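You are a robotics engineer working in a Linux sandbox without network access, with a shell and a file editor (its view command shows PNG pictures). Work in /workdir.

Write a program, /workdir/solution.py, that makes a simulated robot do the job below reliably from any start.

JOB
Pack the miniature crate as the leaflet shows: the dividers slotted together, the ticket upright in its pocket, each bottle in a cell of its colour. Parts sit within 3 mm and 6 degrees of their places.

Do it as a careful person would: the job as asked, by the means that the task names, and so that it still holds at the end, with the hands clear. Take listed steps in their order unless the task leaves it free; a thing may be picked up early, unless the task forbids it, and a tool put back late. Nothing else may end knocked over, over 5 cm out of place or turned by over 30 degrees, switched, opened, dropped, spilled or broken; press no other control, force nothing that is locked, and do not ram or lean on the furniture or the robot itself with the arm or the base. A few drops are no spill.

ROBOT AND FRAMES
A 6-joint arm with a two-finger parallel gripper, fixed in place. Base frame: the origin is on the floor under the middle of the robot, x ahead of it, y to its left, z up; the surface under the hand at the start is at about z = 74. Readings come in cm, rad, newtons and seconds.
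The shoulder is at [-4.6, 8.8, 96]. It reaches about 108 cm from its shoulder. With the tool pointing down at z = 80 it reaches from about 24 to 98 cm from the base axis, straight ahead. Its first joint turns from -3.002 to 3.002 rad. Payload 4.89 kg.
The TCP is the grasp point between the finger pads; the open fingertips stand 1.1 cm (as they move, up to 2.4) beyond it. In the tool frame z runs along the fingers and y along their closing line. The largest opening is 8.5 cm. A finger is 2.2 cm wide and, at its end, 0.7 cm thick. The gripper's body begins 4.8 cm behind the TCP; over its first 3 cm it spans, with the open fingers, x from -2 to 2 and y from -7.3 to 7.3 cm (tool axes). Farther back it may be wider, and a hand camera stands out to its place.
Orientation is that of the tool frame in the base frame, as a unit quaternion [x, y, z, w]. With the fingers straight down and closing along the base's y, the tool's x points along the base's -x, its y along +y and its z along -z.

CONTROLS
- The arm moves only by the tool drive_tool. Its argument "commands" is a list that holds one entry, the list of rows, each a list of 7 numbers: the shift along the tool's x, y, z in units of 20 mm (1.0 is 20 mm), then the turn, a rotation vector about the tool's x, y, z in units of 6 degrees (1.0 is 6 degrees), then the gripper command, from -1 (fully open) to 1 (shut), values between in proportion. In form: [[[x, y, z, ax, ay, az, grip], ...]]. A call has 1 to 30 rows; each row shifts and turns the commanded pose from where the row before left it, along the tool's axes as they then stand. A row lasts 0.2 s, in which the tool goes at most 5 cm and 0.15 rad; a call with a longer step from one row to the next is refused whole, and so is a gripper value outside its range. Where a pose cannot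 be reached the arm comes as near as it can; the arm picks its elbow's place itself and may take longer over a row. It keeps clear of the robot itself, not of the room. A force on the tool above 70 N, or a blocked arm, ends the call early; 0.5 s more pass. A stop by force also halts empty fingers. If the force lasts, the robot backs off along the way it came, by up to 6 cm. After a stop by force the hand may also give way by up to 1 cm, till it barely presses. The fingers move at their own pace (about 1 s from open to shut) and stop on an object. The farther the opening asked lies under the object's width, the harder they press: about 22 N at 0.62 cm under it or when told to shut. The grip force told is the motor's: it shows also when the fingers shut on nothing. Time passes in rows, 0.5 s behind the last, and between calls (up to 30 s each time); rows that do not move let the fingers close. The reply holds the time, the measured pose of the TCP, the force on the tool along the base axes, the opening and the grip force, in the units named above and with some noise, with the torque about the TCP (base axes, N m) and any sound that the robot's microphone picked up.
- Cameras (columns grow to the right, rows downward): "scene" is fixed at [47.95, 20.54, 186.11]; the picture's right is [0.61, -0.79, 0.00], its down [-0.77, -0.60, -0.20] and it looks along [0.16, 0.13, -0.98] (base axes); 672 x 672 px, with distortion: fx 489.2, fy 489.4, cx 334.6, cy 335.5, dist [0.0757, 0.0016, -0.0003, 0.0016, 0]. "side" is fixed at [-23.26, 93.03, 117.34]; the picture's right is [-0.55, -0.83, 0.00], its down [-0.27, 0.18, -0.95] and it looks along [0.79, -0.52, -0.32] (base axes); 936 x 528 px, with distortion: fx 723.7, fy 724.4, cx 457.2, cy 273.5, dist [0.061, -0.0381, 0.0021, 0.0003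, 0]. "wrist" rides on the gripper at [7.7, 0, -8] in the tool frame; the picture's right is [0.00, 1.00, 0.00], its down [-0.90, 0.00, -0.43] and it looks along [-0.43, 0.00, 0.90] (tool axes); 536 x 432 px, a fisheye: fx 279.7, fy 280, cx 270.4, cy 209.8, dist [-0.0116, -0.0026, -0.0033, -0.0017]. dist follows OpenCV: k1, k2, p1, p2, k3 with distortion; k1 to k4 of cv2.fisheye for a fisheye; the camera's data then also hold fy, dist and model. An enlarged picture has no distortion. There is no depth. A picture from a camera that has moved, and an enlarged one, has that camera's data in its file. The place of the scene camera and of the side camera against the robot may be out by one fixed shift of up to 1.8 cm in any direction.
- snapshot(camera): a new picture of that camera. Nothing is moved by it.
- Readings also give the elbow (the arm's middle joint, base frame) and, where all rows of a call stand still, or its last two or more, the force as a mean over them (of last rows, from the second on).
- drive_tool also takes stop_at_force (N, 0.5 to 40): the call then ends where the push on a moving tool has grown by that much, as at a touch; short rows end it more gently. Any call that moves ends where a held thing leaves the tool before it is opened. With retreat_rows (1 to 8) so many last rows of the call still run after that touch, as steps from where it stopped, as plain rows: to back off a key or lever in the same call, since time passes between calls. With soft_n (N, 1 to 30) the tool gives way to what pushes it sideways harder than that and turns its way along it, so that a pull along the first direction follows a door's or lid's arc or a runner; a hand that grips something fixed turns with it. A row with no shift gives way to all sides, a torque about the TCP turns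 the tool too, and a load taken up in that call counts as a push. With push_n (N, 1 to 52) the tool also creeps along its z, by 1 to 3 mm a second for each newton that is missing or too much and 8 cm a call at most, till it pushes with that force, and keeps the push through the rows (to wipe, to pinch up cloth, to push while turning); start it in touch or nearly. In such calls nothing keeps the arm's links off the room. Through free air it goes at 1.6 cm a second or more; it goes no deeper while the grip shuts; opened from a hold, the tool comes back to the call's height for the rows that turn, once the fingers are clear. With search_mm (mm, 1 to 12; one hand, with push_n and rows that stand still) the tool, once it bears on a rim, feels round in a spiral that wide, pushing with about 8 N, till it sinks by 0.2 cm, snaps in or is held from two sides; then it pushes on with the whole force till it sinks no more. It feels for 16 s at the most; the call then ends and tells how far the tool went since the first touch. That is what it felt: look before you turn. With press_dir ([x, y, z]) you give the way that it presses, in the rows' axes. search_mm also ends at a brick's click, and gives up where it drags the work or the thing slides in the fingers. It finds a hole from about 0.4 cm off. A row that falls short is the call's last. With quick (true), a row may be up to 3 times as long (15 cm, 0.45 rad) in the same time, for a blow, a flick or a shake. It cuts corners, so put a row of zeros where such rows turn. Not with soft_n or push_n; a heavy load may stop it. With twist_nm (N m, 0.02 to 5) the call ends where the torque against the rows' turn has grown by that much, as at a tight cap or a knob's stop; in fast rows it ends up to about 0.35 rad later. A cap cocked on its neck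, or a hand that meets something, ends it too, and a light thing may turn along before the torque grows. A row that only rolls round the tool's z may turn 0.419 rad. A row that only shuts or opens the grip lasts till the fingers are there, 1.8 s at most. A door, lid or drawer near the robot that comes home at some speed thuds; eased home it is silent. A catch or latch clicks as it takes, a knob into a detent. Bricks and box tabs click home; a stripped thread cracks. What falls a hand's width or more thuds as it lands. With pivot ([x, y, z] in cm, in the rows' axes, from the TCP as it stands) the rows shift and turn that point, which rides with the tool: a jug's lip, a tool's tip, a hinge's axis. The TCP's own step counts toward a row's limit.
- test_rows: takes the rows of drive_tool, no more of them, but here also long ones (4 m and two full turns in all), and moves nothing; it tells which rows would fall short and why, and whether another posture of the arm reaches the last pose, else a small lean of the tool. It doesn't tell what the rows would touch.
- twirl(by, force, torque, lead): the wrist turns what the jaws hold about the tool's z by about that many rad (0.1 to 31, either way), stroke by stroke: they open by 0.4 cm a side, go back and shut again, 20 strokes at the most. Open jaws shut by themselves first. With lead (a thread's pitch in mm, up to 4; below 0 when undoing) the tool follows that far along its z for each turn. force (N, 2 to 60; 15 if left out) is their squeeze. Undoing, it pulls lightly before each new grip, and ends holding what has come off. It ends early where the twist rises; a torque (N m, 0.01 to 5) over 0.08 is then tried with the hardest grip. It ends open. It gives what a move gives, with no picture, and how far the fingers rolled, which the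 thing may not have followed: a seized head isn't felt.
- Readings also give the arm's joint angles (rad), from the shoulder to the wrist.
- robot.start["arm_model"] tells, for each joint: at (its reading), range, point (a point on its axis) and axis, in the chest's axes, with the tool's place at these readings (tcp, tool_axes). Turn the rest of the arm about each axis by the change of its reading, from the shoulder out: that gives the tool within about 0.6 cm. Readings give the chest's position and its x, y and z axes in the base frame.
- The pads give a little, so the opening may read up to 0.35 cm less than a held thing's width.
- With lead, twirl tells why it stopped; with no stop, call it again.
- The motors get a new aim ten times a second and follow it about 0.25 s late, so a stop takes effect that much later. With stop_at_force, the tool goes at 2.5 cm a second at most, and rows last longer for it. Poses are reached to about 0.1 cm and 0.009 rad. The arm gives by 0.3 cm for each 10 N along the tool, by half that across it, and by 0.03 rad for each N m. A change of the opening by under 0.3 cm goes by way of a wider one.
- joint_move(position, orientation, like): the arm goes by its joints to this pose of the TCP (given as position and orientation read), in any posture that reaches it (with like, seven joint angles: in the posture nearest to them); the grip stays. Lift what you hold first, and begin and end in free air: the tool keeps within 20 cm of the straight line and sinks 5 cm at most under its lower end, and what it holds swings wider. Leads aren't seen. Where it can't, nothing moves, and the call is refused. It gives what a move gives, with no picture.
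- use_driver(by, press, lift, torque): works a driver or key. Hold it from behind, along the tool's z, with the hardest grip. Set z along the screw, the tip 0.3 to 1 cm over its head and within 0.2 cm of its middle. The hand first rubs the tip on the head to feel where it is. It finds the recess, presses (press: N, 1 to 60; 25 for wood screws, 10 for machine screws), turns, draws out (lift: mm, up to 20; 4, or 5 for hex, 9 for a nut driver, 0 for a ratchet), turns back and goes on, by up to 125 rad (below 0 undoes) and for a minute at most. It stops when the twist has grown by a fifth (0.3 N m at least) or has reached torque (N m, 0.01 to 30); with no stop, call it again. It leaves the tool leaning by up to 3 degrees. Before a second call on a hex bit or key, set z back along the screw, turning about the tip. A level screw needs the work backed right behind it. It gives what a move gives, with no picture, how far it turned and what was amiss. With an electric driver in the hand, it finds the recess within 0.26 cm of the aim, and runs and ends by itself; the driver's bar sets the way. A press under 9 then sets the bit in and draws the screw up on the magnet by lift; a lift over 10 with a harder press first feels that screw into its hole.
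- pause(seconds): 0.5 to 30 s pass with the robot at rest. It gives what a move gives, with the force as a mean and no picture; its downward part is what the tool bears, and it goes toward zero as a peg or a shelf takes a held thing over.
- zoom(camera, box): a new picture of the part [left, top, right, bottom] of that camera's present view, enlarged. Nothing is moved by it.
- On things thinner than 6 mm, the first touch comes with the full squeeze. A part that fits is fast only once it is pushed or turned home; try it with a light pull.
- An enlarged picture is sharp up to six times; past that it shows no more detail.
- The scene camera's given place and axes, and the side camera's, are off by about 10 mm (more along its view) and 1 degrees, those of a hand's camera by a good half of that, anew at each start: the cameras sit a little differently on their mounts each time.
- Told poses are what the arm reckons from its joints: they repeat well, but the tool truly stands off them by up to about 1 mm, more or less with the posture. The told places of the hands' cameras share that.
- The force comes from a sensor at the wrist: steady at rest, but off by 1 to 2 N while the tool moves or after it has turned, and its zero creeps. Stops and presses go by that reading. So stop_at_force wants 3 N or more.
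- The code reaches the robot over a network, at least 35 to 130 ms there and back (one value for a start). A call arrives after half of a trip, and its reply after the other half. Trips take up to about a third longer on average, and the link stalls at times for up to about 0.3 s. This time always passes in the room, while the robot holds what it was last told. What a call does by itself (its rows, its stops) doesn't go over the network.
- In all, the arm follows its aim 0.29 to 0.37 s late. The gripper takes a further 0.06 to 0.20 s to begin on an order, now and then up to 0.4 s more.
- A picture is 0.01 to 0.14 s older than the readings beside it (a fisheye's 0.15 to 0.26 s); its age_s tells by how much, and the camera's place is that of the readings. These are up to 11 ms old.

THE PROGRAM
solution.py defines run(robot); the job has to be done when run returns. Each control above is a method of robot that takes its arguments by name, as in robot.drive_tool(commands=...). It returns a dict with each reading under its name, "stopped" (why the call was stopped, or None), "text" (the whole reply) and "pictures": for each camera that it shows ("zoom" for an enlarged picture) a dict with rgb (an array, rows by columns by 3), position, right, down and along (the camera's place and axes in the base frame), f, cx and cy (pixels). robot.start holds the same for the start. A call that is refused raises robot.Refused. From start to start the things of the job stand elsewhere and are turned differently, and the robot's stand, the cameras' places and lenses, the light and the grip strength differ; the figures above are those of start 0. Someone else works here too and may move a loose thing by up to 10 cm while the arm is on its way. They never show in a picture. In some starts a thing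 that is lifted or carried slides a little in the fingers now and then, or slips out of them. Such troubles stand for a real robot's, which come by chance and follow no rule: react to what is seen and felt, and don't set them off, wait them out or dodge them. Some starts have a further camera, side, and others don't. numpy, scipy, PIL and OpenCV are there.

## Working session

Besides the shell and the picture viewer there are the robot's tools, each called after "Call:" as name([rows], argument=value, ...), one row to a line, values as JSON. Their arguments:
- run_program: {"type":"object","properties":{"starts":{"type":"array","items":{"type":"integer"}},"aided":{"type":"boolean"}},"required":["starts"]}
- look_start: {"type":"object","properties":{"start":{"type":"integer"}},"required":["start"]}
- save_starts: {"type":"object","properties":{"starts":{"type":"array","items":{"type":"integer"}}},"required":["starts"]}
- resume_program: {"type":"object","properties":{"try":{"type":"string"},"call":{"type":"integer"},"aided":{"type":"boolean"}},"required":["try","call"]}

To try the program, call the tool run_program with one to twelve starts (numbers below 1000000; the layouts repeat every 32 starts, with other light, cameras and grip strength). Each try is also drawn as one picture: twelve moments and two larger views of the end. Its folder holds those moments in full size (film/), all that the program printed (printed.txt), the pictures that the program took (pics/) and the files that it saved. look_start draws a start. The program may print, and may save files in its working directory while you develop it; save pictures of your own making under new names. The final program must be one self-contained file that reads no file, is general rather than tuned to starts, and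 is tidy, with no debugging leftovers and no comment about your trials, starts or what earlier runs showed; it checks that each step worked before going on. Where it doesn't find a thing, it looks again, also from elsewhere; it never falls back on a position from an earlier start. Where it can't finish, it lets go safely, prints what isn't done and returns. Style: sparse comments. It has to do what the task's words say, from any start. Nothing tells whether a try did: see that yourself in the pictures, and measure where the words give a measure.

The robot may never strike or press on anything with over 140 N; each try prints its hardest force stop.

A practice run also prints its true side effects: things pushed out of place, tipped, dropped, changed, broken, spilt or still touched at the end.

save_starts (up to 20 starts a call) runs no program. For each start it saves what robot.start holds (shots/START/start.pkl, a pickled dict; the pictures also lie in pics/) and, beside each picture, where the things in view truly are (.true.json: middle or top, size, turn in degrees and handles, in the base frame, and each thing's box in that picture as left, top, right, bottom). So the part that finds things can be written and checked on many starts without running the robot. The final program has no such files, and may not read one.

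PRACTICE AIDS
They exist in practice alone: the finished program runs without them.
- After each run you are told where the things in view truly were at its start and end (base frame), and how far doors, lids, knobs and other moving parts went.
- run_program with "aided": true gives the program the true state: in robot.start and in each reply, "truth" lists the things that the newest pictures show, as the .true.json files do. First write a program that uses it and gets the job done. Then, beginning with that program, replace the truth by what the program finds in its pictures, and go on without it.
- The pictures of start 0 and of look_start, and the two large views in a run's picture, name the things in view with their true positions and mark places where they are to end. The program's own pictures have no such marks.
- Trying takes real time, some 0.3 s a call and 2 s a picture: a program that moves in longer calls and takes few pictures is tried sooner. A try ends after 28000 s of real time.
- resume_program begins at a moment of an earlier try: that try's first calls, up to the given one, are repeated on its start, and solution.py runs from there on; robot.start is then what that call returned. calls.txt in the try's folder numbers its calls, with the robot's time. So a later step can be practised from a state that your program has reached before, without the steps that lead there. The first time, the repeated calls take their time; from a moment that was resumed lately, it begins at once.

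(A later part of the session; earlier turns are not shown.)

```bash
cd /workdir/dev && cat p3_vision.py
```

```text
# Seeing

# Mixes of red, green and blue (each over the table's) that are high on one material and zero on the table.
TINTS = {"dark": (-1 / 3, -1 / 3, -1 / 3), "wood": (1, -1, 0), "ticket": (-1.2, 2.2, -1), "gold": (0, 1, -1),
         "red": (1, -1, 0), "blue": (-0.5, -0.5, 1), "white": (-1, -1, 2)}
LEAST_STEP = {"dark": 0.15, "wood": 0.04, "ticket": 0.12, "gold": 0.1, "red": 0.1, "blue": 0.06, "white": 0.06}


def table_colour(view, centre, near, far):
    """The commonest bright colour of the table top in a ring round a point."""
    grid = np.mgrid[-far:far:1.0, -far:far:1.0, 0:1].reshape(3, -1).T
    points = at_height(centre, TABLE) + grid[(np.hypot(*grid.T[:2]) >= near) & (np.hypot(*grid.T[:2]) <= far)]
    smooth = cv2.GaussianBlur(view.rgb.astype(np.float32), (0, 0), 1.5)
    colours = sample(smooth, view.project(points[view.sees(points)])) + 1
    if len(colours) < 50:
        return None
    colours = colours[colours[:, 1] >= 0.5 * np.percentile(colours[:, 1], 80)]
    hue = np.log(colours[:, [0, 2]] / colours[:, 1:2])
    trials = hue[::len(hue) // 300 + 1]
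    alike = np.linalg.norm(hue[None] - trials[:, None], axis=2) < 0.02
    return np.median(colours[alike[alike.sum(1).argmax()]], axis=0)


class Picture(View):
    """A view whose colours are measured against the table's."""

    def __init__(self, picture, table, error):
        super().__init__(picture)
        self.pose = self.told.nudged(error)
        self.colour = cv2.GaussianBlur(self.rgb.astype(np.float32), (0, 0), 0.9) / np.float32(table)
        self.cache = {}
        self.hand = []

    def tint(self, name):
        if name not in self.cache:
            self.cache[name] = self.colour @ np.float32(TINTS[name])
        return self.cache[name]

    def mask(self, name):
        if "masks" not in self.cache:
            r, g, b = np.log(self.colour + 0.025).transpose(2, 0, 1)
            warm, cool, lit = r - g, b - g, self.colour.max(2) > 0.18
            level = self.rgb / max(215.0, np.sort(self.rgb[..., 0], axis=None)[-40])
            burnt = np.uint8((level.min(2) > 0.84) & (level[..., :2].min(2) > 0.98))
            glare = ((level[..., 0] > 0.97) & (level[..., 1] > 0.88) & (cool < 0.02)
                     | (g > 0.4) & (cool < -0.07) & (warm < 0.07) | (cv2.morphologyEx(burnt, cv2.MORPH_OPEN, np.ones((5, 5))) > 0))
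            masks = {"dark": (g < -0.45) & (abs(warm + 0.05) < 0.15) & (cool > 0.08) & (cool < 0.42),
                     "red": lit & (warm > 0.55) & (cool > -0.45),
                     "blue": lit & (cool > 0.45) & (warm < 0.1),
                     "white": (g > -0.45) & (cool > 0.045) & (cool < 0.3) & (abs(warm + 0.03) < 0.1),
                     "gold": lit & (cool < -0.45) & (warm < 0.05 - 0.36 * cool) & (warm > -0.12) | glare,
                     "ticket": lit & (cool < -0.35) & (warm < -0.22 * cool),
                     "wood": lit & (warm > 0.08) & (warm < 0.55) & (cool < -0.03) & (cool > -2.2 * warm),
                     "table": (g > -1.2) & (abs(warm) < 0.06) & (abs(cool) < 0.06)}
            self.cache["masks"] = {key: value.astype(np.float32) for key, value in masks.items()}
        return self.cache["masks"][name]

    def share(self, name, points):
        """How much of the given points shows that material."""
        values = sample(self.mask(name), self.project(points))
        return np.nan_to_num(values).mean(-1)

    def from_above(self, name, centre, z, half, cell):
        """A material's mask as a map of the plane at height z; the first index is x."""
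        steps = np.arange(-half, half + 1e-6, cell)
        grid = np.stack(np.meshgrid(centre[0] + steps, centre[1] + steps, [z], indexing="ij"), -1)[:, :, 0]
        return np.nan_to_num(sample(self.mask(name), self.project(grid))) * self.sees(grid), grid


def hull_order(view, points):
    rays = unit(points - view.pose.p)
    axis = unit(rays.mean(0))
    across = unit(np.cross(axis, view.pose.R[:, 0]))
    flat = np.c_[rays @ across, rays @ np.cross(axis, across)] / np.maximum(rays @ axis, 0.05)[:, None]
    return cv2.convexHull(np.float32(flat * 1000), returnPoints=False)[:, 0]


def outline(view, corners, spacing):
    """Points on a convex piece's silhouette, and the outward directions there."""
    ring = corners[hull_order(view, corners)]
    points, outward = [], []
    for a, b in zip(ring, np.roll(ring, -1, axis=0)):
        normal = unit(np.cross(b - a, a - view.pose.p))
        normal *= np.sign(normal @ (a - corners.mean(0)))
        count = int(np.linalg.norm(b - a) / spacing) + (3 if len(corners) < 20 else 1)
        points.append(a + np.outer((np.arange(count) + 1) / (count + 1), b - a))
        outward.append(np.tile(normal, (count, 1)))
    return np.concatenate(points), np.concatenate(outward)


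def covered(view, points, corners, margin=0.0):
    """Which points lie, for this camera, within a convex piece's silhouette."""
    ring = corners[hull_order(view, corners)] - view.pose.p
    normals = unit(np.cross(ring, np.roll(ring, -1, axis=0)))
    normals *= np.sign(normals @ ring.mean(0))[:, None]
    return ((points - view.pose.p) @ normals.T > -margin * np.linalg.norm(points - view.pose.p, axis=-1)[..., None]
            / np.linalg.norm(ring.mean(0))).all(-1)


def hidden(view, points, cover=()):
    """Which points the hand or the given pieces hide."""
    return np.any([np.zeros(len(points), bool)] + [covered(view, points, piece, 0.12) for piece in [*view.hand, *cover]], 0)


def in_sight(view, pose, points, tint):
    return ~hidden(view, points)


def edge_planes(view, points, outward, tint, reach):
    """Seeks the material's edge across each outline point. Returns which were found, and for those
    the normals (camera axes) of the planes through the camera and the edge."""
    steps = np.linspace(-1, 1, 2 * int(np.clip(reach / 0.012, 12, 60)) + 1) * (reach + 0.06)
    line = points[:, None] + steps[None, :, None] * outward[:, None]
    profile = sample(view.tint(tint), view.project(line))
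    profile[~view.sees(line)] = np.nan
    gap = max(1, int(round(0.05 / (steps[1] - steps[0]))))
    drop = np.nan_to_num(profile[:, :-2 * gap] - profile[:, 2 * gap:])
    if tint != "dark":
        drop *= profile[:, 2 * gap:] < 0.75 * profile[:, :-2 * gap]
    best = np.clip((drop * np.exp(-0.3 * (steps[gap:-gap] / reach) ** 2)).argmax(1), 1, drop.shape[1] - 2)
    before, peak, after = (drop[np.arange(len(drop)), best + k] for k in (-1, 0, 1))
    shift = np.clip(0.5 * (before - after) / np.minimum(before - 2 * peak + after, -1e-6), -1, 1)
    edge = points + outward * (steps[best + gap] + shift * (steps[1] - steps[0]))[:, None]
    ray = unit(edge - view.pose.p)
    normal = unit(outward - ray * (outward * ray).sum(1)[:, None])
    found = peak > LEAST_STEP[tint] * 0.6
    return found, normal[found] @ view.pose.R


def settle(residuals, x, sigma, scale):
    """Robust Gauss-Newton; sigma is the prior spread of x about zero, and zero holds a value fixed."""
    free = np.flatnonzero(sigma)
    x = x.copy()
    for _ in range(6):
        r = residuals(x)
        J = np.stack([(residuals(x + 1e-4 * np.eye(len(x))[i]) - r) / 1e-4 for i in free], 1)
        weight = 1 / (1 + (r / scale) ** 2) ** 2 / 0.05 ** 2
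        prior = 1 / sigma[free] ** 2
        x[free] -= np.linalg.solve(J.T @ (J * weight[:, None]) + np.diag(prior), J.T @ (weight * r) + prior * x[free])
    return x


class Fit:
    """Moves a model until its outline lies on the edges in the views. With camera_sigma, the
    views' common mounting error is found as well."""

    def __init__(self, views, pieces, pose, sigma, reaches, keep=None, camera_sigma=np.zeros(6), error=None):
        x = np.r_[np.zeros(6), np.zeros(6) if error is None else error]
        sigma = np.r_[sigma, camera_sigma].astype(float)
        eye = (lambda view, x: view.pose) if error is None else (lambda view, x: view.told.nudged(x[6:]))
        self.support, self.marks = 0.0, []
        for reach in reaches:
            marks, tried, now = [], 0, pose.nudged(x[:6])
            for view in views:
                view = copy.copy(view)
                view.pose = eye(view, x)
                for corners, tint in pieces:
                    points, outward = outline(view, now(corners), 0.35)
                    use = view.sees(points, 4) & (keep(view, now, points, tint) if keep else True)
                    if use.any():
                        found, normals = edge_planes(view, points[use], outward[use], tint, reach)
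                        marks.append((view, now.inverse()(points[use][found]), normals))
                        tried += use.sum()
            if sum(len(mark[1]) for mark in marks) < 6:
                self.support = 0.0
                break

            def residuals(x):
                model = pose.nudged(x[:6])
                return np.concatenate([((eye(view, x).inverse() * model)(points) * normals).sum(1)
                                       for view, points, normals in marks])

            x = settle(residuals, x, sigma, max(0.06, reach / 2))
            close = abs(residuals(x)) < 0.07
            self.support = close.sum() / tried
            self.marks = np.concatenate([mark[1] for mark in marks])[close]
            #D
            self.debug = (marks, residuals(x))
            #E
        self.pose, self.shift, self.error = pose.nudged(x[:6]), x[:6], x[6:]


def find_crate(view, centre, half):
    """The dark rectangle of the crate's size with the table all round it, or None."""
    cell = 0.5
    dark, grid = view.from_above("dark", centre, TABLE + RIM - 1, half, cell)
    table, _ = view.from_above("table", centre, TABLE + RIM - 1, half, cell)
    x, y = np.mgrid[-34:35, -34:35] * cell
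    best = (0.62, None)
    for yaw in np.arange(0, np.pi, np.pi / 30):
        u, v = x * np.cos(yaw) + y * np.sin(yaw), y * np.cos(yaw) - x * np.sin(yaw)
        beyond = np.maximum(abs(u) - CRATE_HALF[0], abs(v) - CRATE_HALF[1])
        inside, ring = np.float32(beyond < -0.3), np.float32((beyond > 0.8) & (beyond < 3.5))
        blur = lambda image, kernel: cv2.filter2D(np.float32(image), -1, kernel / kernel.sum(), borderType=0)
        score = blur(dark, inside) ** 2 * (1 - blur(dark, ring)) * np.minimum(1, 0.4 + 1.2 * blur(table, ring))
        i = np.unravel_index(score.argmax(), score.shape)
        if score[i] > best[0]:
            best = (score[i], standing(*grid[i][:2], TABLE, yaw))
    return best[1]


def crate_edges(view, crate, points, tint):
    """The rim's edges against the table, away from the pocket on either side."""
    x, y, z = crate.inverse()(points).T
    eye = crate.inverse()(view.pose.p)
    clear = np.where(abs(x) > CRATE_HALF[0] - 0.01, CRATE_HALF[0] - eye[0] * np.sign(x), CRATE_HALF[1] - eye[1] * np.sign(y))
    return (z > RIM - 0.01) & (clear > 1.0) & ((abs(x) > 4.2) | (clear > 5.0))


def read_leaflet(view, crate):
    """The colours in the leaflet's view from above, as rows from the back, and the leaflet's pose; or None."""
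    count, _, stats, centres = cv2.connectedComponentsWithStats(np.uint8(view.mask("gold")))
    centres = centres[1:][stats[1:, 4] >= 8]
    if not 12 <= len(centres) <= 400:
        return None
    cells = np.array([(c, r) for r in range(3) for c in range(4)], float)
    angle = np.arange(16) * np.pi / 8
    rings = cells[:, None] + 0.345 * np.c_[np.cos(angle), np.sin(angle)]
    best = (0.8, None)
    for corner in centres:
        near = centres[np.argsort(np.linalg.norm(centres - corner, axis=1))[1:6]] - corner
        for right, down in itertools.permutations(near, 2):
            if right[0] * down[1] - right[1] * down[0] < 0.6 * np.linalg.norm(right) * np.linalg.norm(down):
                continue
            guess = corner + cells @ [right, down]
            gaps = np.linalg.norm(guess[:, None] - centres, axis=2)
            if gaps.min(1).max() > 0.6 * np.linalg.norm(right) or len(set(gaps.argmin(1))) < 12:
                continue
            dots = centres[gaps.argmin(1)]
            H = cv2.findHomography(cells, dots)[0]
            if H is None:
                continue
            warp = lambda p: cv2.perspectiveTransform(p.reshape(-1, 1, 2), H).reshape(p.shape)
            spots = view.on_plane(dots, TABLE + 4)
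            upright = flat_distance(spots[:4].mean(0), crate.p) > flat_distance(spots[8:].mean(0), crate.p)
            if not upright or abs(warp(cells) - dots).max() > 0.1 * np.linalg.norm(right):
                continue
            shares = np.nan_to_num([sample(view.mask(colour), warp(rings)).mean(1) for colour in COLOURS])
            if shares.max(0).mean() > best[0] and shares.max(0).min() > 0.55:
                row = view.on_plane(dots[4:8], TABLE + DISC_RISE * np.cos(LEAFLET_LEAN))
                if abs(np.linalg.norm(row[3] - row[0]) / (3 * DISC_PITCH) - 1) < 0.25:
                    pose = standing(*row.mean(0), bearing(row[3] - row[0]))
                    best = (shares.max(0).mean(), ([COLOURS[i] for i in shares.argmax(0)], pose))
    return best[1]


def colourful_patch(view):
    """The box round the places where red, blue, gold and paper lie close together: the leaflet's drawings."""
    size = int(view.f[0] * 0.16) | 1
    near = [cv2.blur(view.mask(name), (size, size)) > least for name, least in (("red", 0.002), ("white", 0.25))]
    near.append(cv2.blur(view.mask("table"), (size, size)) < 0.3)
    count, _, stats, _ = cv2.connectedComponentsWithStats(cv2.dilate(np.uint8(np.all(near, 0)), np.ones((size, size))))
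    return [(x, y, x + w, y + h) for x, y, w, h, _ in sorted(stats[1:], key=lambda s: -s[4])[:3]]


def silhouette(view, pieces, shrink=1):
    image = np.zeros((view.rgb.shape[0] // shrink, view.rgb.shape[1] // shrink), np.uint8)
    for corners in pieces:
        pixels = np.clip((view.project(corners) + 0.5) / shrink - 0.5, -4000, 4000)
        cv2.fillConvexPoly(image, cv2.convexHull(np.int32(pixels * 8)), 1, shift=3)
    return image


def find_wood(view, crate):
    """The middle of the largest patch of wood on the table, or None."""
    wood, grid = view.from_above("wood", crate.p, TABLE + 3, 70, 0.5)
    score = cv2.blur(np.float32(wood), (41, 41))
    i = np.unravel_index(score.argmax(), score.shape)
    near = (np.linalg.norm(grid - grid[i], axis=-1) < 16) & (wood > 0.5)
    return grid[near].mean(0) if score[i] > 0.25 else None


def find_rack(view, centre, parts):
    """The pose at which the rack, with these parts in it, best covers the wood in the picture, or None."""
    size = (view.rgb.shape[1] // 3, view.rgb.shape[0] // 3)
    small = lambda name: cv2.resize(view.mask(name), size, interpolation=cv2.INTER_AREA)
    gain = np.maximum(small("wood"), small("ticket")) - small("table")
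    yellow = small("ticket")
    pieces = [part.slot(part.plate.corners) for part in parts] + [RACK]
    tickets = [part.slot(TICKET.corners) for part in parts if part.plate is TICKET]

    def score(x):
        rack = standing(x[0], x[1], TABLE, x[2])
        whole, ticket = (silhouette(view, map(rack, group), 3) for group in (pieces, tickets))
        return (gain * whole).sum() + 2 * (yellow * ticket).sum(), whole.sum()

    def climb(x, steps):
        top = score(x)[0]
        for step in steps:
            moves = np.r_[np.eye(3), -np.eye(3)] * [step, step, step / 10]
            for _ in range(12):
                value, there = max(((score(x + move)[0], x + move) for move in moves), key=lambda t: t[0])
                if value <= top:
                    break
                top, x = value, there
        return top, x

    tops = sorted((climb(np.r_[centre[:2], yaw], (2.0, 1.0)) for yaw in np.arange(12) * np.pi / 6), key=lambda t: -t[0])
    top, x = max((climb(x, (1.0, 0.5, 0.25, 0.12, 0.06)) for _, x in tops[:3]), key=lambda t: t[0])
    #D
    dbg('rack score', top / max(1, score(x)[1]), np.round(x, 2), np.degrees(x[2]))
    #E
    return standing(x[0], x[1], TABLE, x[2]) if top > 0.7 * max(1, score(x)[1]) else None


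class Part:
    """A plate with its slot in the rack and its seat in the crate."""

    def __init__(self, plate, slot, x, y, yaw=0.0):
        self.plate, self.name, self.skin = plate, plate.name, plate.skin
        self.slot = Pose([0, 4.0 * slot - 10, RACK_FLOOR + plate.height])
        self.seat = standing(x, y, (POCKET_FLOOR if plate is TICKET else FLOOR) + plate.height, yaw)
        self.pose = None
        self.place = "rack"


class Bottle:
    skin = BOTTLE_SKIN

    def __init__(self, colour, pose, score=0.0):
        self.colour, self.pose, self.score = colour, pose, score
        self.name = colour + " bottle"
        self.failures = 0

    @property
    def upright(self):
        return self.pose.R[2, 2] > 0.9

    @property
    def middle(self):
        return self.pose([0, 0, BOTTLE_H / 2])

    @property
    def pieces(self):
        return [(CAP, "gold"), (BODY, self.colour)]


def bottle_edges(view, pose, points, tint):
    return ~hidden(view, points, [] if tint == "gold" else [pose(CAP)])


def cap_shows(view, pose):
    return view.share("gold", pose(lathe([(BOTTLE_H, 0.2), (BOTTLE_H, 0.5)], 8))) > 0.6


def lying(cap, yaw):
    """The pose of a bottle on its side, from the middle of its cap and the way that it points."""
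    foot = at_height(cap, TABLE + BOTTLE_R) - heading(yaw) * (CAP_FOOT + BOTTLE_H) / 2
    return Pose(foot, rot(yaw * UP) @ rot([0, np.pi / 2, 0]))


def judge_bottle(view, pose):
    """How well a bottle at this pose explains the picture, and its colour."""
    body = pose(lathe([(z, 1.4) for z in (1.5, 3, 4.5, 5.5, 6.2)], 10))
    cap = pose(lathe([(z, 0.6) for z in (8.2, 8.8, 9.4)], 6))
    body = body[~covered(view, body, pose(CAP), 0.15)]
    if len(body) < 5 or not view.sees(cap).all():
        return 0.0, COLOURS[0]
    shares = [view.share(colour, body) for colour in COLOURS]
    colour = COLOURS[int(np.argmax(shares))]
    points, outward = outline(view, pose(BODY[::2]), 0.7)
    spill = view.share(colour, points + 0.7 * outward)
    points, outward = outline(view, pose(CAP[::2]), 0.7)
    spill = max(spill, view.share("gold", points + 0.5 * outward))
    return max(shares) * view.share("gold", cap) * (1 - 0.8 * spill), colour


def find_bottles(view, crate):
    """All bottles on the table in a picture, standing or lying, found from their gold caps."""
    _, _, stats, centres = cv2.connectedComponentsWithStats(np.uint8(view.mask("gold")))
    bottles = []
    for area, centre in zip(stats[1:, 4], centres[1:]):
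        if area < 8 or view.rays(centre)[0, 2] > -0.25:
            continue
        foot = at_height(view.on_plane(centre, TABLE + (CAP_FOOT + BOTTLE_H) / 2)[0], TABLE)
        expected = cv2.contourArea(cv2.convexHull(np.float32(view.project(foot + CAP))))
        if not 0.25 < area / max(expected, 1) < 1.7:
            continue
        trials = [Pose(foot)]
        if judge_bottle(view, trials[0])[0] < 0.75:
            cap = view.on_plane(centre, TABLE + BOTTLE_R)[0]
            trials += [lying(cap, yaw) for yaw in np.arange(36) * np.pi / 18]
        (score, colour), pose = max(((judge_bottle(view, pose), pose) for pose in trials), key=lambda t: t[0][0])
        bottle = Bottle(colour, pose, score)
        if score > 0.42 and (abs(crate.inverse()(bottle.middle)[:2]) > CRATE_HALF).any():
            bottles.append(bottle)
    return bottles
```

```bash
cd /workdir/dev && cat p4_bench.py
```

```text
# Looking about, and moving among what has been seen

class Bench:
    def __init__(self, robot):
        self.robot = robot
        self.arm = Arm(robot)
        self.kin = self.arm.kin
        self.lenses = {name: View(robot.start["pictures"][name]) for name in ("scene", "wrist")}
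        self.mount = self.arm.pose.inverse() * self.lenses["wrist"].told
        self.error = {name: np.zeros(6) for name in self.lenses}
        self.table = {}
        self.crate = self.rack = self.leaflet = None
        self.parts = [Part(LONG, 4, 0, PITCH / 2), Part(LONG, 5, 0, -PITCH / 2), Part(SHORT, 3, 0, 0, np.pi / 2),
                      Part(SHORT, 2, PITCH, 0, np.pi / 2), Part(SHORT, 1, -PITCH, 0, np.pi / 2), Part(TICKET, 0, 0, POCKET_Y)]
        self.bottles = []
        self.packed = {}
        self.load = self.held = self.source = None

    def camera(self, name):
        view = self.lenses[name]
        if name == "wrist":
            view.told = self.arm.pose * self.mount
        return view.corrected(self.error[name])

    def look(self, name="wrist", points=None, box=None):
        """A picture, enlarged to the given points or box if there are any."""
        if points is not None:
            pixels = self.camera(name).project(points)
            box = np.r_[pixels.min(0) - 6, pixels.max(0) + 6]
        if box is None:
            picture = self.robot.snapshot(camera=name)["pictures"][name]
        else:
            size = np.array(self.lenses[name].rgb.shape[1::-1])
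            half = np.maximum((np.array(box[2:]) - box[:2]) / 2, size[0] / 12)
            middle = np.clip((np.array(box[2:]) + box[:2]) / 2, 20, size - 20)
            box = np.r_[np.maximum(middle - half, 0), np.minimum(middle + half, size)]
            picture = self.robot.zoom(camera=name, box=[int(v) for v in box])["pictures"]["zoom"]
        table = self.table.get(name)
        if table is None and self.crate:
            table = self.table[name] = table_colour(View(picture), self.crate.p, 13, 30)
        if table is None:
            table = table_colour(View(picture), self.arm.pose.p, 0, 45)
        if table is None:
            raise Mishap("the table is not in view")
        #D
        self.log_picture(name, picture, table)
        #E
        view = Picture(picture, table, self.error[name])
        view.hand = [self.arm.pose(piece) for piece in hand_pieces(self.arm.width)[:8]] if name == "wrist" else []
        return view

    #D
    def log_picture(self, name, picture, table):
        import pickle
        self.count = getattr(self, 'count', 0) + 1
        self.truth = self.robot.last.get('truth')
        pr = lambda p: None if p is None else (p.p, p.R)
        meta = dict(name=name, pic={k: v for k, v in picture.items()}, table=table, error=self.error[name].copy(),
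                    tool=(self.arm.pose.p, self.arm.pose.R), width=self.arm.width, truth=self.truth, tag=getattr(self, 'tag', ''),
                    crate=pr(self.crate), rack=pr(self.rack), leaflet=pr(self.leaflet), held=pr(self.held), call=self.robot.calls,
                    parts=[(p.place, pr(p.pose)) for p in self.parts], bottles=[(b.colour, pr(b.pose)) for b in self.bottles], packed={k: b.colour for k, b in self.packed.items()})
        meta['pic']['rgb'] = None
        meta['sum'] = int(picture['rgb'].astype(np.int64).sum())
        pickle.dump(meta, open('meta_%03d.pkl' % self.count, 'wb'))
        dbg('  pic', self.count, name, meta['tag'], 'call', self.robot.calls)

    def log_truth(self, word, near):
        things = self.truth.get('things') if isinstance(self.truth, dict) else self.truth
        for t in things or []:
            if word in t['name'] and np.linalg.norm(np.array(t['centre']) - near) < 2:
                dbg('    truth', t['name'], t['centre'], 'off', np.round(np.array(t['centre']) - near, 2), 'yaw', t['yaw'], 'tilt', t['tilt'])
    #E

    def obstacles(self, without=None):
        things = [thing for thing in [*self.parts, *self.bottles, *self.packed.values()]
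                  if thing.pose and thing is not without and thing is not self.load]
        fixed = [(self.crate, CRATE_SKIN), (self.rack, RACK_SKIN), (self.leaflet, LEAFLET_SKIN)]
        return np.concatenate([np.zeros((0, 3))] + [thing.pose(thing.skin) for thing in things]
                              + [pose(skin) for pose, skin in fixed if pose])

    def room(self, pose, opening, obstacles):
        return min(clearance(pose, opening, obstacles), self.kin.wrist_clearance(pose, obstacles))

    def shortfall(self, pose):
        """How much higher the hand and its load have to be to pass over standing bottles."""
        lack = HAND_HEIGHT - pose(np.concatenate(hand_pieces(self.arm.opening)))[:, 2].min()
        if self.load:
            lack = max(lack, CARRY_HEIGHT - (pose * self.held)(self.load.skin)[:, 2].min())
        return max(0.0, lack)

    def aloft(self, pose):
        for _ in range(2):
            pose = pose.shifted(self.shortfall(self.kin.eased(pose)) * UP)
        return self.kin.eased(pose)

    def travel(self, goal, rest=2):
        """Up and across, round the leaflet if need be, to the goal or to carrying height above it."""
        arm, obstacles = self.arm, self.obstacles()
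        start, end = self.aloft(arm.aim), self.aloft(goal)
        dip = max(self.shortfall(pose) for pose in arm.path([end], 4.0, start))
        start, end = (self.kin.eased(pose.shifted(dip * UP)) for pose in (start, end))
        routes = [[end]]
        for back in (6, 14, 24):
            a, b = (pose.shifted(back * unit(at_height(self.kin.foot - pose.p, 0))) for pose in (start, end))
            routes += [[a, end], [b, end], [a, b, end]]
        room = lambda legs: min(self.room(pose, arm.opening, obstacles) for pose in arm.path(legs, 4.0, start))
        legs = next((legs for legs in routes if room(legs) > 0.9), None) or max(routes, key=room)
        dbg('route', routes.index(legs), round(room(legs), 2))
        legs = [start] * int(start.p[2] > arm.aim.p[2] + 0.2) + legs
        arm.move(*legs, step=3.0 if self.load else 4.5, rest=rest)

    def view_from(self, eye, yaws, lean=0.0):
        """Brings the hand camera to a point, facing whichever of the yaws takes the least turn of the wrist."""
        poses = [self.kin.eased(Pose(eye - tool(yaw, lean) @ HAND_CAMERA, tool(yaw, lean))) for yaw in np.atleast_1d(yaws)]
        roll = self.kin.solve(self.arm.aim)[1]
        self.arm.opening = FULL_OPEN
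        self.travel(min(poses, key=lambda pose: abs(self.kin.solve(pose)[1] - roll) + 9 * (not self.kin.reaches(pose))))

    def lookouts(self):
        """Pictures of the table from both cameras, with the arm in one place after another."""
        yield self.look("scene")
        home = bearing((self.crate or self.arm.pose).p - self.kin.foot)
        for radius, turn in ((42, -0.9), (62, -0.6), (42, -0.2), (66, -0.2), (62, 0.2), (62, 0.55), (42, 0.8)):
            self.view_from(at_height(self.kin.foot + radius * heading(home + turn), TABLE + 40), home + turn)
            yield self.look("scene")
            yield self.look("wrist")

    def locate_crate(self):
        self.tag = 'crate'
        for view in self.lookouts():
            crate = find_crate(view, self.kin.foot + [35, 0, 0], 110)
            if crate:
                self.crate = crate if crate.R[:, 1] @ crate.p > 0 else crate * standing(0, 0, 0, np.pi)
                if self.calibrate(view):
                    return
                self.crate, self.table, self.error["wrist"] = None, {}, np.zeros(6)
        raise Trouble("the crate was not found")

    def calibrate(self, first):
        """Finds the crate's exact place and how the cameras truly sit, from several views of its rim."""
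        rough, flat = self.crate, np.array([3, 3, 0, 0, 0, 0.2])
        self.view_from(rough([0, -3, 32]), rough.yaw + np.pi / 2)
        view = self.look()
        crate = find_crate(view, rough.p, 25)
        if not crate:
            return False
        crate = standing(*crate.p, rough.yaw + wrap(crate.yaw - rough.yaw, np.pi))
        self.crate = Fit([view], [(CRATE, "dark")], crate, flat, (1.5, 0.8, 0.5), crate_edges).pose
        views = []
        for turn, rise, aside in ((0, 27, 0), (0, 18, -7), (0, 18, 7), (1, 18, 0), (-1, 18, 0)):
            yaw = self.crate.yaw + np.pi / 2 * (1 + turn)
            self.view_from(self.crate([aside, 0, RIM + rise]) - heading(yaw) * (CRATE_HALF[1 - abs(turn)] - 2.8), yaw)
            views.append(self.look(points=self.crate(CRATE[1::2] * [1.2, 1.25, 1])))
            fit = Fit(views, [(CRATE, "dark")], self.crate, flat, (1.5, 0.8, 0.4, 0.2, 0.12), crate_edges,
                      np.array([0.5, 0.5, 1.0, 0.01, 0.01, 0.01]), self.error["wrist"])
            self.crate, self.error["wrist"] = fit.pose, fit.error
            dbg('calib', np.round(self.crate.p, 3), np.degrees(self.crate.yaw), np.round(fit.error, 4).tolist(), fit.support)
        if fit.support < 0.6:
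            return False
        self.front = self.crate
        dbg('pocket', views[0].corrected(fit.error).share("table", self.crate(POCKET_LIP)))
        if views[0].corrected(fit.error).share("table", self.crate(POCKET_LIP)) > 0.7:
            self.crate = self.crate * standing(0, 0, 0, np.pi)
        if not first.hand:
            mine = Fit([first], [(CRATE, "dark")], rough, flat, (1.2, 0.8)).pose
            turn = rot(wrap(self.crate.yaw - mine.yaw, np.pi) * UP)
            error = first.told.inverse() * Pose(self.crate.p, turn) * Pose(-mine.p) * first.told
            self.error["scene"] = np.r_[error.p, turn_of(error.R)]
            dbg('scene error', self.error['scene'].round(3))
        return True

    def read_plan(self):
        self.tag = 'leaflet'
        for x, y, z, lean in ((4, 7, 31, 0.15), (14, 5, 30, 0.2), (-8, 5, 30, 0.2), (0, -6, 26, 0.6), (25, -20, 36, 0.6), (-25, -20, 36, 0.6)):
            self.view_from(self.front([x, y, z]), self.front.yaw + np.pi / 2, lean)
            for name in ("wrist", "scene"):
                for patch in colourful_patch(self.look(name)):
                    reading = read_leaflet(self.look(name, box=patch), self.crate)
                    if reading and all(reading[0].count(colour) == 4 for colour in COLOURS):
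                        plan, self.leaflet = reading
                        dbg('plan', plan, (self.front.inverse() * self.leaflet).p.round(1), np.degrees(self.leaflet.yaw))
                        return plan
        raise Trouble("the leaflet could not be read")

    def locate_rack(self):
        self.tag = 'rack'
        racked = [part for part in self.parts if part.place == "rack"]
        for view in self.lookouts():
            centre = find_wood(view, self.crate)
            if centre is not None:
                yaw = bearing(centre - self.kin.foot)
                self.view_from(at_height(centre, TABLE + 30) - heading(yaw) * 9, yaw)
                rack = find_rack(self.look(points=at_height(centre, TABLE) + lathe([(0, 18), (7, 18)])), centre, racked)
                if rack:
                    self.rack = rack
                    for part in racked:
                        part.pose = rack * part.slot
                    return
        raise Trouble("the rack was not found")

    def notice_bottles(self, view):
        """Brings the list of loose bottles up to date with a picture, and returns those that it shows."""
        seen = []
        for found in find_bottles(view, self.crate):
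            if self.leaflet and np.linalg.norm(self.leaflet(LEAFLET_SKIN) - found.middle, axis=1).min() < 1.5:
                continue
            known = [bottle for bottle in self.bottles if bottle.colour == found.colour and bottle not in seen
                     and flat_distance(bottle.middle, found.middle) < 3]
            if known:
                known[0].pose = found.pose
            else:
                self.bottles.append(found)
            seen.append(known[0] if known else found)
        for bottle in [bottle for bottle in self.bottles if bottle not in seen]:
            if view.share("table", bottle.pose(lathe([(z, 0.6) for z in (6.5, 8, 9.5)], 6))) > 0.8:
                self.bottles.remove(bottle)
        dbg('bottles seen', len(seen), 'known', len(self.bottles), 'packed', len(self.packed))
        return seen

    def survey(self):
        self.tag = 'survey'
        self.notice_bottles(self.look("scene", points=self.front(box((-30, 58), (-26, 36), (0, 10)))))

    def refit_crate(self, view, cover=()):
        keep = lambda view, pose, points, tint: crate_edges(view, pose, points, tint) & ~hidden(view, points, cover)
        fit = Fit([view], [(CRATE, "dark")], self.crate, np.array([0.2, 0.2, 0, 0, 0, 0.02]), (0.4, 0.2, 0.12), keep)
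        dbg('crate refit', fit.shift.round(3), round(fit.support, 2), len(fit.marks))
        if fit.support > 0.5:
            self.crate = fit.pose

    def look_into_crate(self):
        self.view_from(self.crate([0, 0, RIM + 20]), self.crate.yaw + np.arange(4) * np.pi / 2, -0.2)
        view = self.look(points=self.crate(CRATE * [1.2, 1.3, 1.8]))
        self.refit_crate(view, [bottle.pose(np.r_[BODY, CAP]) for bottle in self.packed.values()])
        return view
```

```bash
cd /workdir/dev && cat p5_job.py
```

```text
# Handling

class Hands(Bench):
    def take(self, thing, grip, opening, width):
        """From above the thing: straddles it, grips it and checks that it is as wide as it should be."""
        arm, grasp = self.arm, thing.pose * grip
        above = self.kin.eased(grasp.shifted(3.6 * UP))
        if np.linalg.norm(turn_of(arm.aim.R.T @ above.R)) > 0.35 or flat_distance(arm.aim.p, above.p) > 2.5:
            self.travel(above, rest=0)
        arm.opening = opening
        arm.move(above, step=2.5, rest=1)
        blocked = arm.move(grasp, step=0.5, touch=6) and arm.pose.p[2] > grasp.p[2] + 0.3
        if blocked or abs(arm.fingers(0) - width) > 0.12 + 0.1 * width:
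            arm.fingers(opening)
            arm.move(above, step=1.5)
            raise Mishap(f"the fingers missed the {thing.name}")
        self.load, self.held, self.source = thing, arm.pose.inverse() * thing.pose, thing.pose
        arm.least_width = 0.35 * width

    def bring(self, pose, **options):
        """Moves the held thing to a pose."""
        return self.arm.move(pose * self.held.inverse(), **options)

    def gap(self, seat):
        return (self.arm.pose * self.held).p[2] - seat.p[2]

    def let_go(self, opening):
        self.load.pose = self.arm.pose * self.held
        self.load = self.held = None
        self.arm.fingers(opening)
        self.arm.move(self.kin.eased(self.arm.aim.shifted(4 * UP)), step=1.5, free=False)

    def lower_onto(self, pose, force=5):
        """Carries the held thing to a pose and lowers it till it bears on what is there."""
        self.travel(pose * self.held.inverse(), rest=0)
        self.bring(pose.shifted(3 * UP), step=1.5)
        self.bring(pose.shifted(-0.6 * UP), step=0.25, touch=force)

    def free_place(self, poses, opening):
        """One of the poses for the held thing, moved to a bare spot of the table where the hand has room."""
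        view, obstacles = self.look("scene"), self.obstacles()
        spots = self.front(box(span(-24, 24, 3), span(-21, 9, 3), (0,)))
        roll = self.kin.solve(self.arm.aim)[1]
        for margin, spot in itertools.product((4.0, 2.0), sorted(spots, key=lambda spot: flat_distance(spot, self.front([0, -15, 0])))):
            options = [pose.shifted(spot) for pose in poses]
            for pose in sorted(options, key=lambda pose: abs(self.kin.solve(pose * self.held.inverse())[1] - roll)):
                hand, shadow = pose * self.held.inverse(), pose(self.load.skin[::3]) * [1, 1, 0]
                if (self.kin.reaches(hand, hand.shifted(8 * UP)) and view.share("table", shadow + TABLE * UP) > 0.95
                        and cdist(shadow, obstacles * [1, 1, 0]).min() > margin
                        and min(self.room(hand.shifted(rise * UP), opening, obstacles) for rise in (0, 4, 8)) > 0.25 * margin):
                    return pose
        return None


class Plates(Hands):
    def plate_grips(self, plate):
        """Grips on the top edge in the plate's frame, each with a cost that is least for the firmest."""
        depths = (2.1,) if plate is TICKET else (3.0, 2.2, 1.5)
        for lean in np.radians([0, -10, 10, -20, 20, -30, -40, -50]):
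            for depth, flip in itertools.product(depths, (0, np.pi)):
                R = tool(flip, lean)
                tip = depth - 1.1 * abs(np.sin(lean))
                x = -1.55 * R[0, 0] if plate is TICKET else np.sign(R[0, 2]) * tip * abs(np.tan(lean)) * (0.5 if plate is LONG else 1)
                yield abs(lean) + 0.1 * (lean > 0) - 0.15 * depth, Pose(np.array([x, 0, -tip]) - fingertip(0) * R[:, 2], R)

    def plan_plate(self, part):
        """The best grip and seat (a divider fits either way round) that are within reach and clear of all else."""
        obstacles = self.obstacles(part)
        seats = [part.seat] if part.plate is TICKET else [part.seat, part.seat * standing(0, 0, 0, np.pi)]
        roll = self.kin.solve(self.arm.aim)[1]
        options = []
        for (cost, grip), seat, tilt in itertools.product(self.plate_grips(part.plate), seats, (0, 0.07, -0.07, 0.14, -0.14, 0.24, -0.24)):
            tilted = Pose([0, 0, -1], rot([tilt, 0, 0])) * Pose([0, 0, 1]) * grip
            a, b = part.pose * tilted, self.crate * seat * grip
            if self.kin.reaches(a, a.shifted(1.5 * UP), b, b.shifted(9 * UP)):
                turns = abs(self.kin.solve(a)[1] - self.kin.solve(b)[1]) + 0.5 * abs(self.kin.solve(a)[1] - roll)
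                options.append((cost + 8 * abs(tilt) + 0.03 * turns, grip, tilted, seat))
        for _, grip, tilted, seat in sorted(options, key=lambda option: option[0]):
            if min(self.room(part.pose * tilted, 2.0, obstacles), self.room(self.crate * seat * grip, 1.2, obstacles)) > 0.12:
                dbg('plan', part.name, grip.p.round(2), 'lean', np.degrees(np.arccos(-grip.R[2, 2])).round(), 'tilt', turn_of(grip.R.T @ tilted.R).round(2))
                return grip, tilted, seat
        raise Trouble(f"the {part.name} is out of reach")

    def see_standing(self, part):
        """Looks at a plate from above and corrects its pose; tells whether it stands there."""
        plate = part.plate
        self.arm.opening = 6.0
        self.travel(part.pose * self.plan_plate(part)[1])
        self.tag = plate.name + ' hover'
        view = self.look(points=part.pose(plate.corners * [1 + 3.5 / plate.length, 15, 1]))
        showing = plate.upper(plate.height - (RACK_TOP - RACK_FLOOR) * (plate is TICKET))
        fit = Fit([view], showing, part.pose, np.array([1.0, 0.6, 0.03, 0.02, 0, 0.04]), (1.0, 0.8, 0.6, 0.3, 0.15), in_sight)
        dbg('plate', plate.name, np.round(fit.shift, 3), round(fit.support, 2), np.round(fit.pose.p, 2), np.degrees(fit.pose.yaw))
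        self.log_truth(plate.name, fit.pose([0, 0, -plate.height / 2]))
        if fit.support > 0.55:
            part.pose = standing(*fit.pose([0, 0, -plate.height + 1])[:2], part.pose.p[2], fit.pose.yaw)
        return fit.support > 0.55

    def pick_plate(self, part):
        """Takes the plate from the rack and returns the way round in which it is to sit in the crate."""
        if not self.see_standing(part):
            self.locate_rack()
            if not self.see_standing(part):
                raise Trouble(f"the {part.name} is not in the rack")
        grip, tilted, seat = self.plan_plate(part)
        self.take(part, tilted, 2.0, part.plate.thickness)
        self.held = grip.inverse()
        self.arm.move(self.kin.eased(self.arm.aim.shifted(2.0 * UP)), step=0.7, free=False)
        return seat

    def check_held_plate(self, seat, slack):
        """One picture of the held plate and the crate together, so that the camera's errors cancel."""
        plate = self.load.plate
        pose = self.aloft(seat * self.held.inverse())
        eye = pose(HAND_CAMERA)
        end = min(((pose * self.held)([side * plate.length / 2, 0, -plate.height]) for side in (-1, 1)), key=lambda p: flat_distance(p, eye))
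        backdrop = eye + (end - eye) * (TABLE + 3.4 - eye[2]) / (end[2] - eye[2])
        wanted = np.clip(self.crate.inverse()(eye + seat.p - backdrop)[:2], 3 - CRATE_HALF, CRATE_HALF - 3)
        self.travel(pose.shifted((self.crate([*wanted, 0]) - eye) * [1, 1, 0]))
        expected = self.arm.pose * self.held
        self.tag = plate.name + ' check'
        view = self.look(points=np.r_[self.crate(CRATE * [1.1, 1.15, 1]), expected(plate.corners * [1.1, 1, 0.5])])
        wood = [part.pose(part.plate.corners) for part in self.parts if part.place == "crate" and plate is not TICKET]
        fit = Fit([view], plate.upper(plate.height), expected, np.array([slack, 0.05, 0.2, 0.01, 0.003, 0.01]),
                  (4 * slack, 0.3, 0.15, 0.1), lambda view, pose, points, tint: ~hidden(view, points, wood))
        dbg('held', plate.name, fit.shift.round(3), round(fit.support, 2))
        self.log_truth(plate.name, fit.pose([0, 0, -plate.height / 2]))
        if fit.support > 0.5:
            self.held = self.held.nudged(fit.shift * [1, 1, 0, 1, 0, 1])
        self.refit_crate(view, [fit.pose(plate.corners)])

    def feel(self, seat, zero):
        """The force on the held plate in the seat's axes, and its moment about the middle of the lower edge."""
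        force, torque = np.split(self.arm.wrench - zero, 2)
        middle = (self.arm.pose * self.held)([0, 0, -self.load.plate.height])
        return force @ seat.R, (torque + np.cross(self.arm.pose.p - middle, force)) @ seat.R[:, 1]

    def feel_way_in(self, seat, top, mouth, inside):
        """Lowers the plate in small steps, giving way wherever it catches. top, mouth and inside are heights over the
        seat: where it is free, where it can first catch, and where it is guided. Returns the corrected seat or None."""
        arm, plate, height = self.arm, self.load.plate, mouth + 0.5
        self.bring(seat.shifted(top * UP), step=1.5, rest=2)
        if self.bring(seat.shifted(height * UP), step=0.14, touch=3):
            height = self.gap(seat) + 0.5
        self.bring(seat.shifted(height * UP), rest=3, free=False)
        zero, offset, catches, guesses = arm.wrench, np.zeros(3), 0, 0
        while height > inside:
            height -= 0.14
            self.bring(seat * Pose(offset + height * UP), rest=2, free=False)
            force, moment = self.feel(seat, zero)
            dbg('   feel', round(height, 2), offset.round(2), force.round(1), round(moment, 1), (seat.inverse() * arm.pose * self.held).p.round(2))
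            if force[2] < 2.4:
                if np.linalg.norm(force) < 0.8:
                    arm.trust_reading()
                    zero = 0.7 * zero + 0.3 * arm.wrench
                offset[:2] += 0.025 * np.sign(force[:2]) * np.maximum(abs(force[:2]) - 0.8, 0)
                continue
            catches += 1
            if catches > 10 or abs(offset).max() > 0.7:
                return None
            height = self.gap(seat) + 0.28
            self.bring(seat * Pose(offset + height * UP), rest=1, free=False)
            cue = np.array([force[0] + moment / (plate.length / 2) * (plate is not TICKET), force[1]]) / force[2]
            if (abs(cue) > (0.5, 0.4)).any():
                offset[:2] += 0.09 * np.sign(cue) * (abs(cue) > (0.5, 0.4))
            else:
                guesses += 1
                side = np.sign(moment + 1e-3) if guesses == 1 else -side
                offset[int(plate is not TICKET)] = side * 0.13 * ((guesses + 1) // 2)
            self.bring(seat * Pose(offset + height * UP), rest=1)
        return seat * Pose(offset)

    def insert_plate(self, seat):
        """Tells whether the held plate went home."""
        plate = self.load.plate
        if plate is TICKET:
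            past_rim = seat * Pose([0, -0.3, RIM - POCKET_FLOOR - 0.3])
            self.bring(past_rim.shifted(3.5 * UP), step=1.5, rest=1)
            if self.bring(past_rim, step=0.25, touch=4):
                return False
            seat = self.feel_way_in(seat * Pose([0, -0.04, 0]), RIM - POCKET_FLOOR - 0.3, POCKET_TOP - POCKET_FLOOR, 1.3)
        else:
            mouth = (RIM if plate is LONG else GRID_TOP - 0.2) - FLOOR
            seat = self.feel_way_in(seat, mouth + 3.0, mouth, RIM - FLOOR - 0.9)
        for force in (6, 14) if seat else ():
            self.bring(seat.shifted(-0.15 * UP), step=0.3, touch=force)
            dbg('gap', self.gap(seat))
            if self.gap(seat) < 0.8:
                break
        return bool(seat) and self.gap(seat) < (1.2 if plate is TICKET else 2.5)

    def level_plate(self):
        """Stands the held plate on the table, which sets it level in the fingers and tells how deep it is held."""
        plate = self.load.plate
        place = self.free_place([standing(0, 0, plate.height, yaw) for yaw in self.crate.yaw + np.arange(8) * np.pi / 4], 1.0)
        if place:
            self.lower_onto(place, 12)
            self.arm.move(self.arm.aim, rest=2, free=False)
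            dbg('NOTE levelled', self.gap(place))
            self.held = self.held * Pose(-self.gap(place) * UP)

    def seated(self, part, view, cover=()):
        seat, plate = self.crate * part.seat, part.plate
        top_edge = lambda view, pose, points, tint: (pose.inverse()(points)[:, 2] > -0.1) & ~hidden(view, points, cover)
        fit = Fit([view], plate.upper(0.5), seat, np.array([0.1, 0.15, 0.3, 0, 0.04, 0.01]), (0.4, 0.2, 0.1), top_edge)
        shows = view.share(plate.tint, fit.pose(box(span(0.3, plate.length - 0.3) - plate.length / 2, (0,), (-0.5,))))
        dbg('seated', part.name, fit.shift.round(3), round(fit.support, 2), round(shows, 2))
        self.log_truth(part.name, seat([0, 0, -part.plate.height / 2]))
        return shows > 0.7 and fit.support > 0.3 and abs(fit.shift[2]) < 0.35 and abs(fit.shift[4]) < 0.05

    def fit_plate(self, part):
        seat = self.pick_plate(part)
        for attempt in range(4):
            self.check_held_plate(self.crate * seat, 0.3 if attempt else 0.15)
            if self.insert_plate(self.crate * seat):
                break
            dbg('NOTE insertion failed')
            self.arm.move(self.aloft(self.arm.aim), step=1.0)
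            self.level_plate()
        else:
            raise Mishap(f"the {part.name} does not enter")
        self.let_go(1.2)
        self.tag = part.name + ' placed'
        if not self.seated(part, self.look_into_crate()):
            dbg('NOT SEATED')
            print('NOT SEATED', part.name)
        part.pose, part.place = self.crate * part.seat, "crate"


class Bottles(Hands):
    def cap_grip(self, yaw, lean):
        R = tool(yaw, lean)
        return Pose(np.array([0, 0, BOTTLE_H - 1.1]) - (fingertip(2 * CAP_R) - 1.0) * R[:, 2], R)

    def best_grip(self, foot, leans, opening, obstacles):
        """The cap grip on a bottle standing here that is in reach, has room and needs the least lean and turn."""
        roll, options = self.kin.solve(self.arm.aim)[1], []
        for lean, yaw in itertools.product(leans, self.crate.yaw + np.arange(24) * np.pi / 12):
            grip = self.cap_grip(yaw, lean)
            pose = Pose(foot) * grip
            if self.kin.reaches(pose, pose.shifted(3 * UP)):
                options.append((abs(lean) + 0.15 * (lean > 0) + 0.04 * abs(self.kin.solve(pose)[1] - roll), lean, grip))
        best = (np.inf, None, None)
        for cost, lean, grip in sorted(options, key=lambda option: option[0]):
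            if cost < best[0]:
                pose = Pose(foot) * grip
                room = min(self.room(self.kin.eased(pose.shifted(rise * UP)), opening, obstacles) for rise in (0, 5))
                if room > 0.05:
                    best = min(best, (cost + 0.5 * max(0, 1 - room) ** 2, lean, grip), key=lambda option: option[0])
        return best[1:]

    def choose_bottle(self, colour):
        wanted = lambda: [bottle for bottle in self.bottles if bottle.colour == colour]
        if not wanted():
            self.survey()
        if not wanted():
            for view in self.lookouts():
                self.notice_bottles(view)
                if wanted():
                    break
            else:
                raise Trouble(f"no {colour} bottle was found")
        return min(wanted(), key=lambda bottle: flat_distance(bottle.middle, self.crate.p) + 30 * bottle.failures)

    def grip_for(self, bottle):
        leans = np.radians([0, -8, 8, -16, 16, -24, 24, -32, -40, -46, -52])
        lean, grip = self.best_grip(bottle.pose.p, leans, 3.6, self.obstacles(bottle))
        if not grip:
            raise Mishap(f"no grip on the {bottle.name} is within reach")
        return lean, grip

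    def sight_bottle(self, bottle):
        """Goes above a bottle and finds its exact pose."""
        for _ in range(3):
            expected, upright = bottle.middle, bottle.upright
            if upright:
                self.arm.opening = 6.0
                self.travel(self.aloft(Pose(bottle.pose.p) * self.grip_for(bottle)[1]).shifted(2.5 * UP))
            else:
                self.view_from(expected + 23 * UP, bearing(expected - self.kin.foot) + np.arange(4) * np.pi / 2, -0.2)
            self.tag = 'bottle hover'
            view = self.look(points=at_height(expected, TABLE) + lathe([(0, 9), (10, 7)]))
            if bottle not in self.notice_bottles(view):
                if bottle in self.bottles:
                    self.bottles.remove(bottle)
                self.notice_bottles(self.look())
                raise Mishap(f"the {bottle.name} is not where it was")
            if flat_distance(bottle.middle, expected) < 2 and bottle.upright == upright:
                break
        sigma = np.array([1, 1, 0, 0, 0, 0] if bottle.upright else [0, 1, 1, 0.2, 0, 0])
        fit = Fit([view], bottle.pieces, bottle.pose, sigma, (0.6, 0.3, 0.15), bottle_edges)
        dbg('fit', round(bottle.score, 2), np.round(fit.shift, 2), round(fit.support, 2), 'moved', (fit.pose([0, 0, 4.9]) - expected).round(1))
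        self.log_truth(bottle.colour, fit.pose([0, 0, 4.9]))
        bottle.pose = fit.pose

    def stand_up(self, bottle):
        """Grips a fallen bottle by its body, aslant, and stands it on a free spot, or else lays it where that can be done."""
        obstacles, yaw = self.obstacles(), bearing(bottle.pose.R[:, 2])
        for slant, flip in itertools.product(np.radians([45, 52, 38, 30, 15, 0, -15, -30, -45]), (0, 1)):
            R = tool(yaw + flip * np.pi, slant if flip else -slant)
            depth = min(1.3, (BOTTLE_R - 0.3 - 1.1 * abs(np.sin(slant))) / np.cos(slant))
            grasp = Pose(bottle.pose([0, 0, 4.3]) - (fingertip(2 * BOTTLE_R) - depth) * R[:, 2], R)
            if (self.kin.reaches(grasp, grasp.shifted(3 * UP))
                    and min(self.room(grasp.shifted(rise * UP), 5.2, obstacles) for rise in (0, 3, 6, 9)) > 0.1):
                break
        else:
            raise Mishap(f"the fallen {bottle.name} cannot be gripped")
        dbg('NOTE stand up', np.degrees(slant), flip)
        self.take(bottle, bottle.pose.inverse() * grasp, 5.2, 2 * BOTTLE_R)
        self.arm.move(self.aloft(self.arm.aim), step=2.0)
        yaws = self.crate.yaw + np.arange(12) * np.pi / 6
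        place = self.free_place([standing(0, 0, 0, yaw) for yaw in yaws], 5.2) if slant > 0.5 else None
        place = place or self.free_place([lying(np.zeros(3), yaw).shifted(-TABLE * UP) for yaw in yaws], 5.2) or self.source
        self.lower_onto(place)
        self.let_go(5.2)
        bottle.pose = place

    def fill_cell(self, cell, colour):
        arm, bottle = self.arm, self.choose_bottle(colour)
        bottle.failures += 1
        for _ in range(4):
            self.sight_bottle(bottle)
            if bottle.upright:
                break
            self.stand_up(bottle)
        else:
            raise Mishap(f"the {bottle.name} does not stay standing")
        lean, grip = self.grip_for(bottle)
        foot = self.crate(CELLS[cell])
        _, placing = self.best_grip(foot, [lean], 2.7, self.obstacles(bottle))
        if not placing:
            raise Mishap("the hand has no room at the cell")
        self.take(bottle, grip, 3.6, 2 * CAP_R)
        seat = standing(*foot, bearing(placing.R[:, 1]) - bearing(grip.R[:, 1]))
        self.travel(seat * self.held.inverse(), rest=0)
        for offset in ((0, 0), (0.3, 0), (-0.3, 0), (0, 0.3), (0, -0.3)):
            aim = seat.shifted(self.crate.R[:, :2] @ offset)
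            self.bring(aim.shifted((GRID_TOP + 1.6) * UP), step=1.5, rest=2)
            if not self.bring(aim.shifted(4.6 * UP), step=0.25, touch=5):
                self.bring(aim.shifted(-0.15 * UP), step=0.45, touch=6)
            dbg('gap', self.gap(seat))
            if self.gap(seat) < 2.0:
                break
        else:
            raise Mishap(f"the {bottle.name} does not enter its cell")
        self.let_go(2.7)
        bottle.pose = Pose(foot)
        self.bottles.remove(bottle)
        self.packed[cell] = bottle
        arm.opening = 6.0
        arm.move(self.kin.eased(arm.aim.shifted(3 * UP)), rest=2)
        self.tag = 'bottle placed'
        view = self.look(points=self.crate(CRATE * [1.1, 1.2, 1.8]))
        self.log_truth(bottle.colour, bottle.middle)
        if not cap_shows(view, bottle.pose):
            print('CAP NOT SEEN', cell)
            dbg('CAP NOT SEEN', cell)


class Job(Plates, Bottles):
    def put_back(self):
        """Returns the held thing to where it was taken from."""
        thing = self.load
        self.arm.move(self.aloft(self.arm.aim), step=1.5)
        self.lower_onto(self.source)
        self.let_go(self.arm.width + 1.4)
        thing.pose = self.source

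    def insist(self, step, *things):
        """Makes attempts at a step until one ends without a mishap."""
        for _ in range(10):
            try:
                if self.load:
                    self.put_back()
                return step(*things)
            except Mishap as mishap:
                print(f"Trying again: {mishap}.")
                dbg('MISHAP', mishap, 'call', self.robot.calls)
                if isinstance(mishap, Slipped):
                    self.load = self.held = None
        raise Trouble("too many attempts went wrong")

    def run(self):
        self.locate_crate()
        plan = self.read_plan()
        self.locate_rack()
        self.survey()
        for part in self.parts:
            self.insist(self.fit_plate, part)
        for cell, colour in enumerate(plan):
            self.insist(self.fill_cell, cell, colour)
        self.tag = 'final'
        view = self.look_into_crate()
        print('caps', sum(int(cap_shows(view, Pose(self.crate(cell)))) for cell in CELLS))


#D
class Counted:
    def __init__(self, robot):
        self.inner, self.calls, self.last = robot, 0, robot.start
        self.start, self.Refused = robot.start, robot.Refused

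    def __getattr__(self, name):
        def call(**options):
            self.calls += 1
            self.last = getattr(self.inner, name)(**options)
            return self.last
        return call
#E


def run(robot):
    #D
    robot = Counted(robot)
    #E
    try:
        Job(robot).run()
    except Exception:
        import traceback
        dbg(traceback.format_exc())
        print(traceback.format_exc()[-200:])
```

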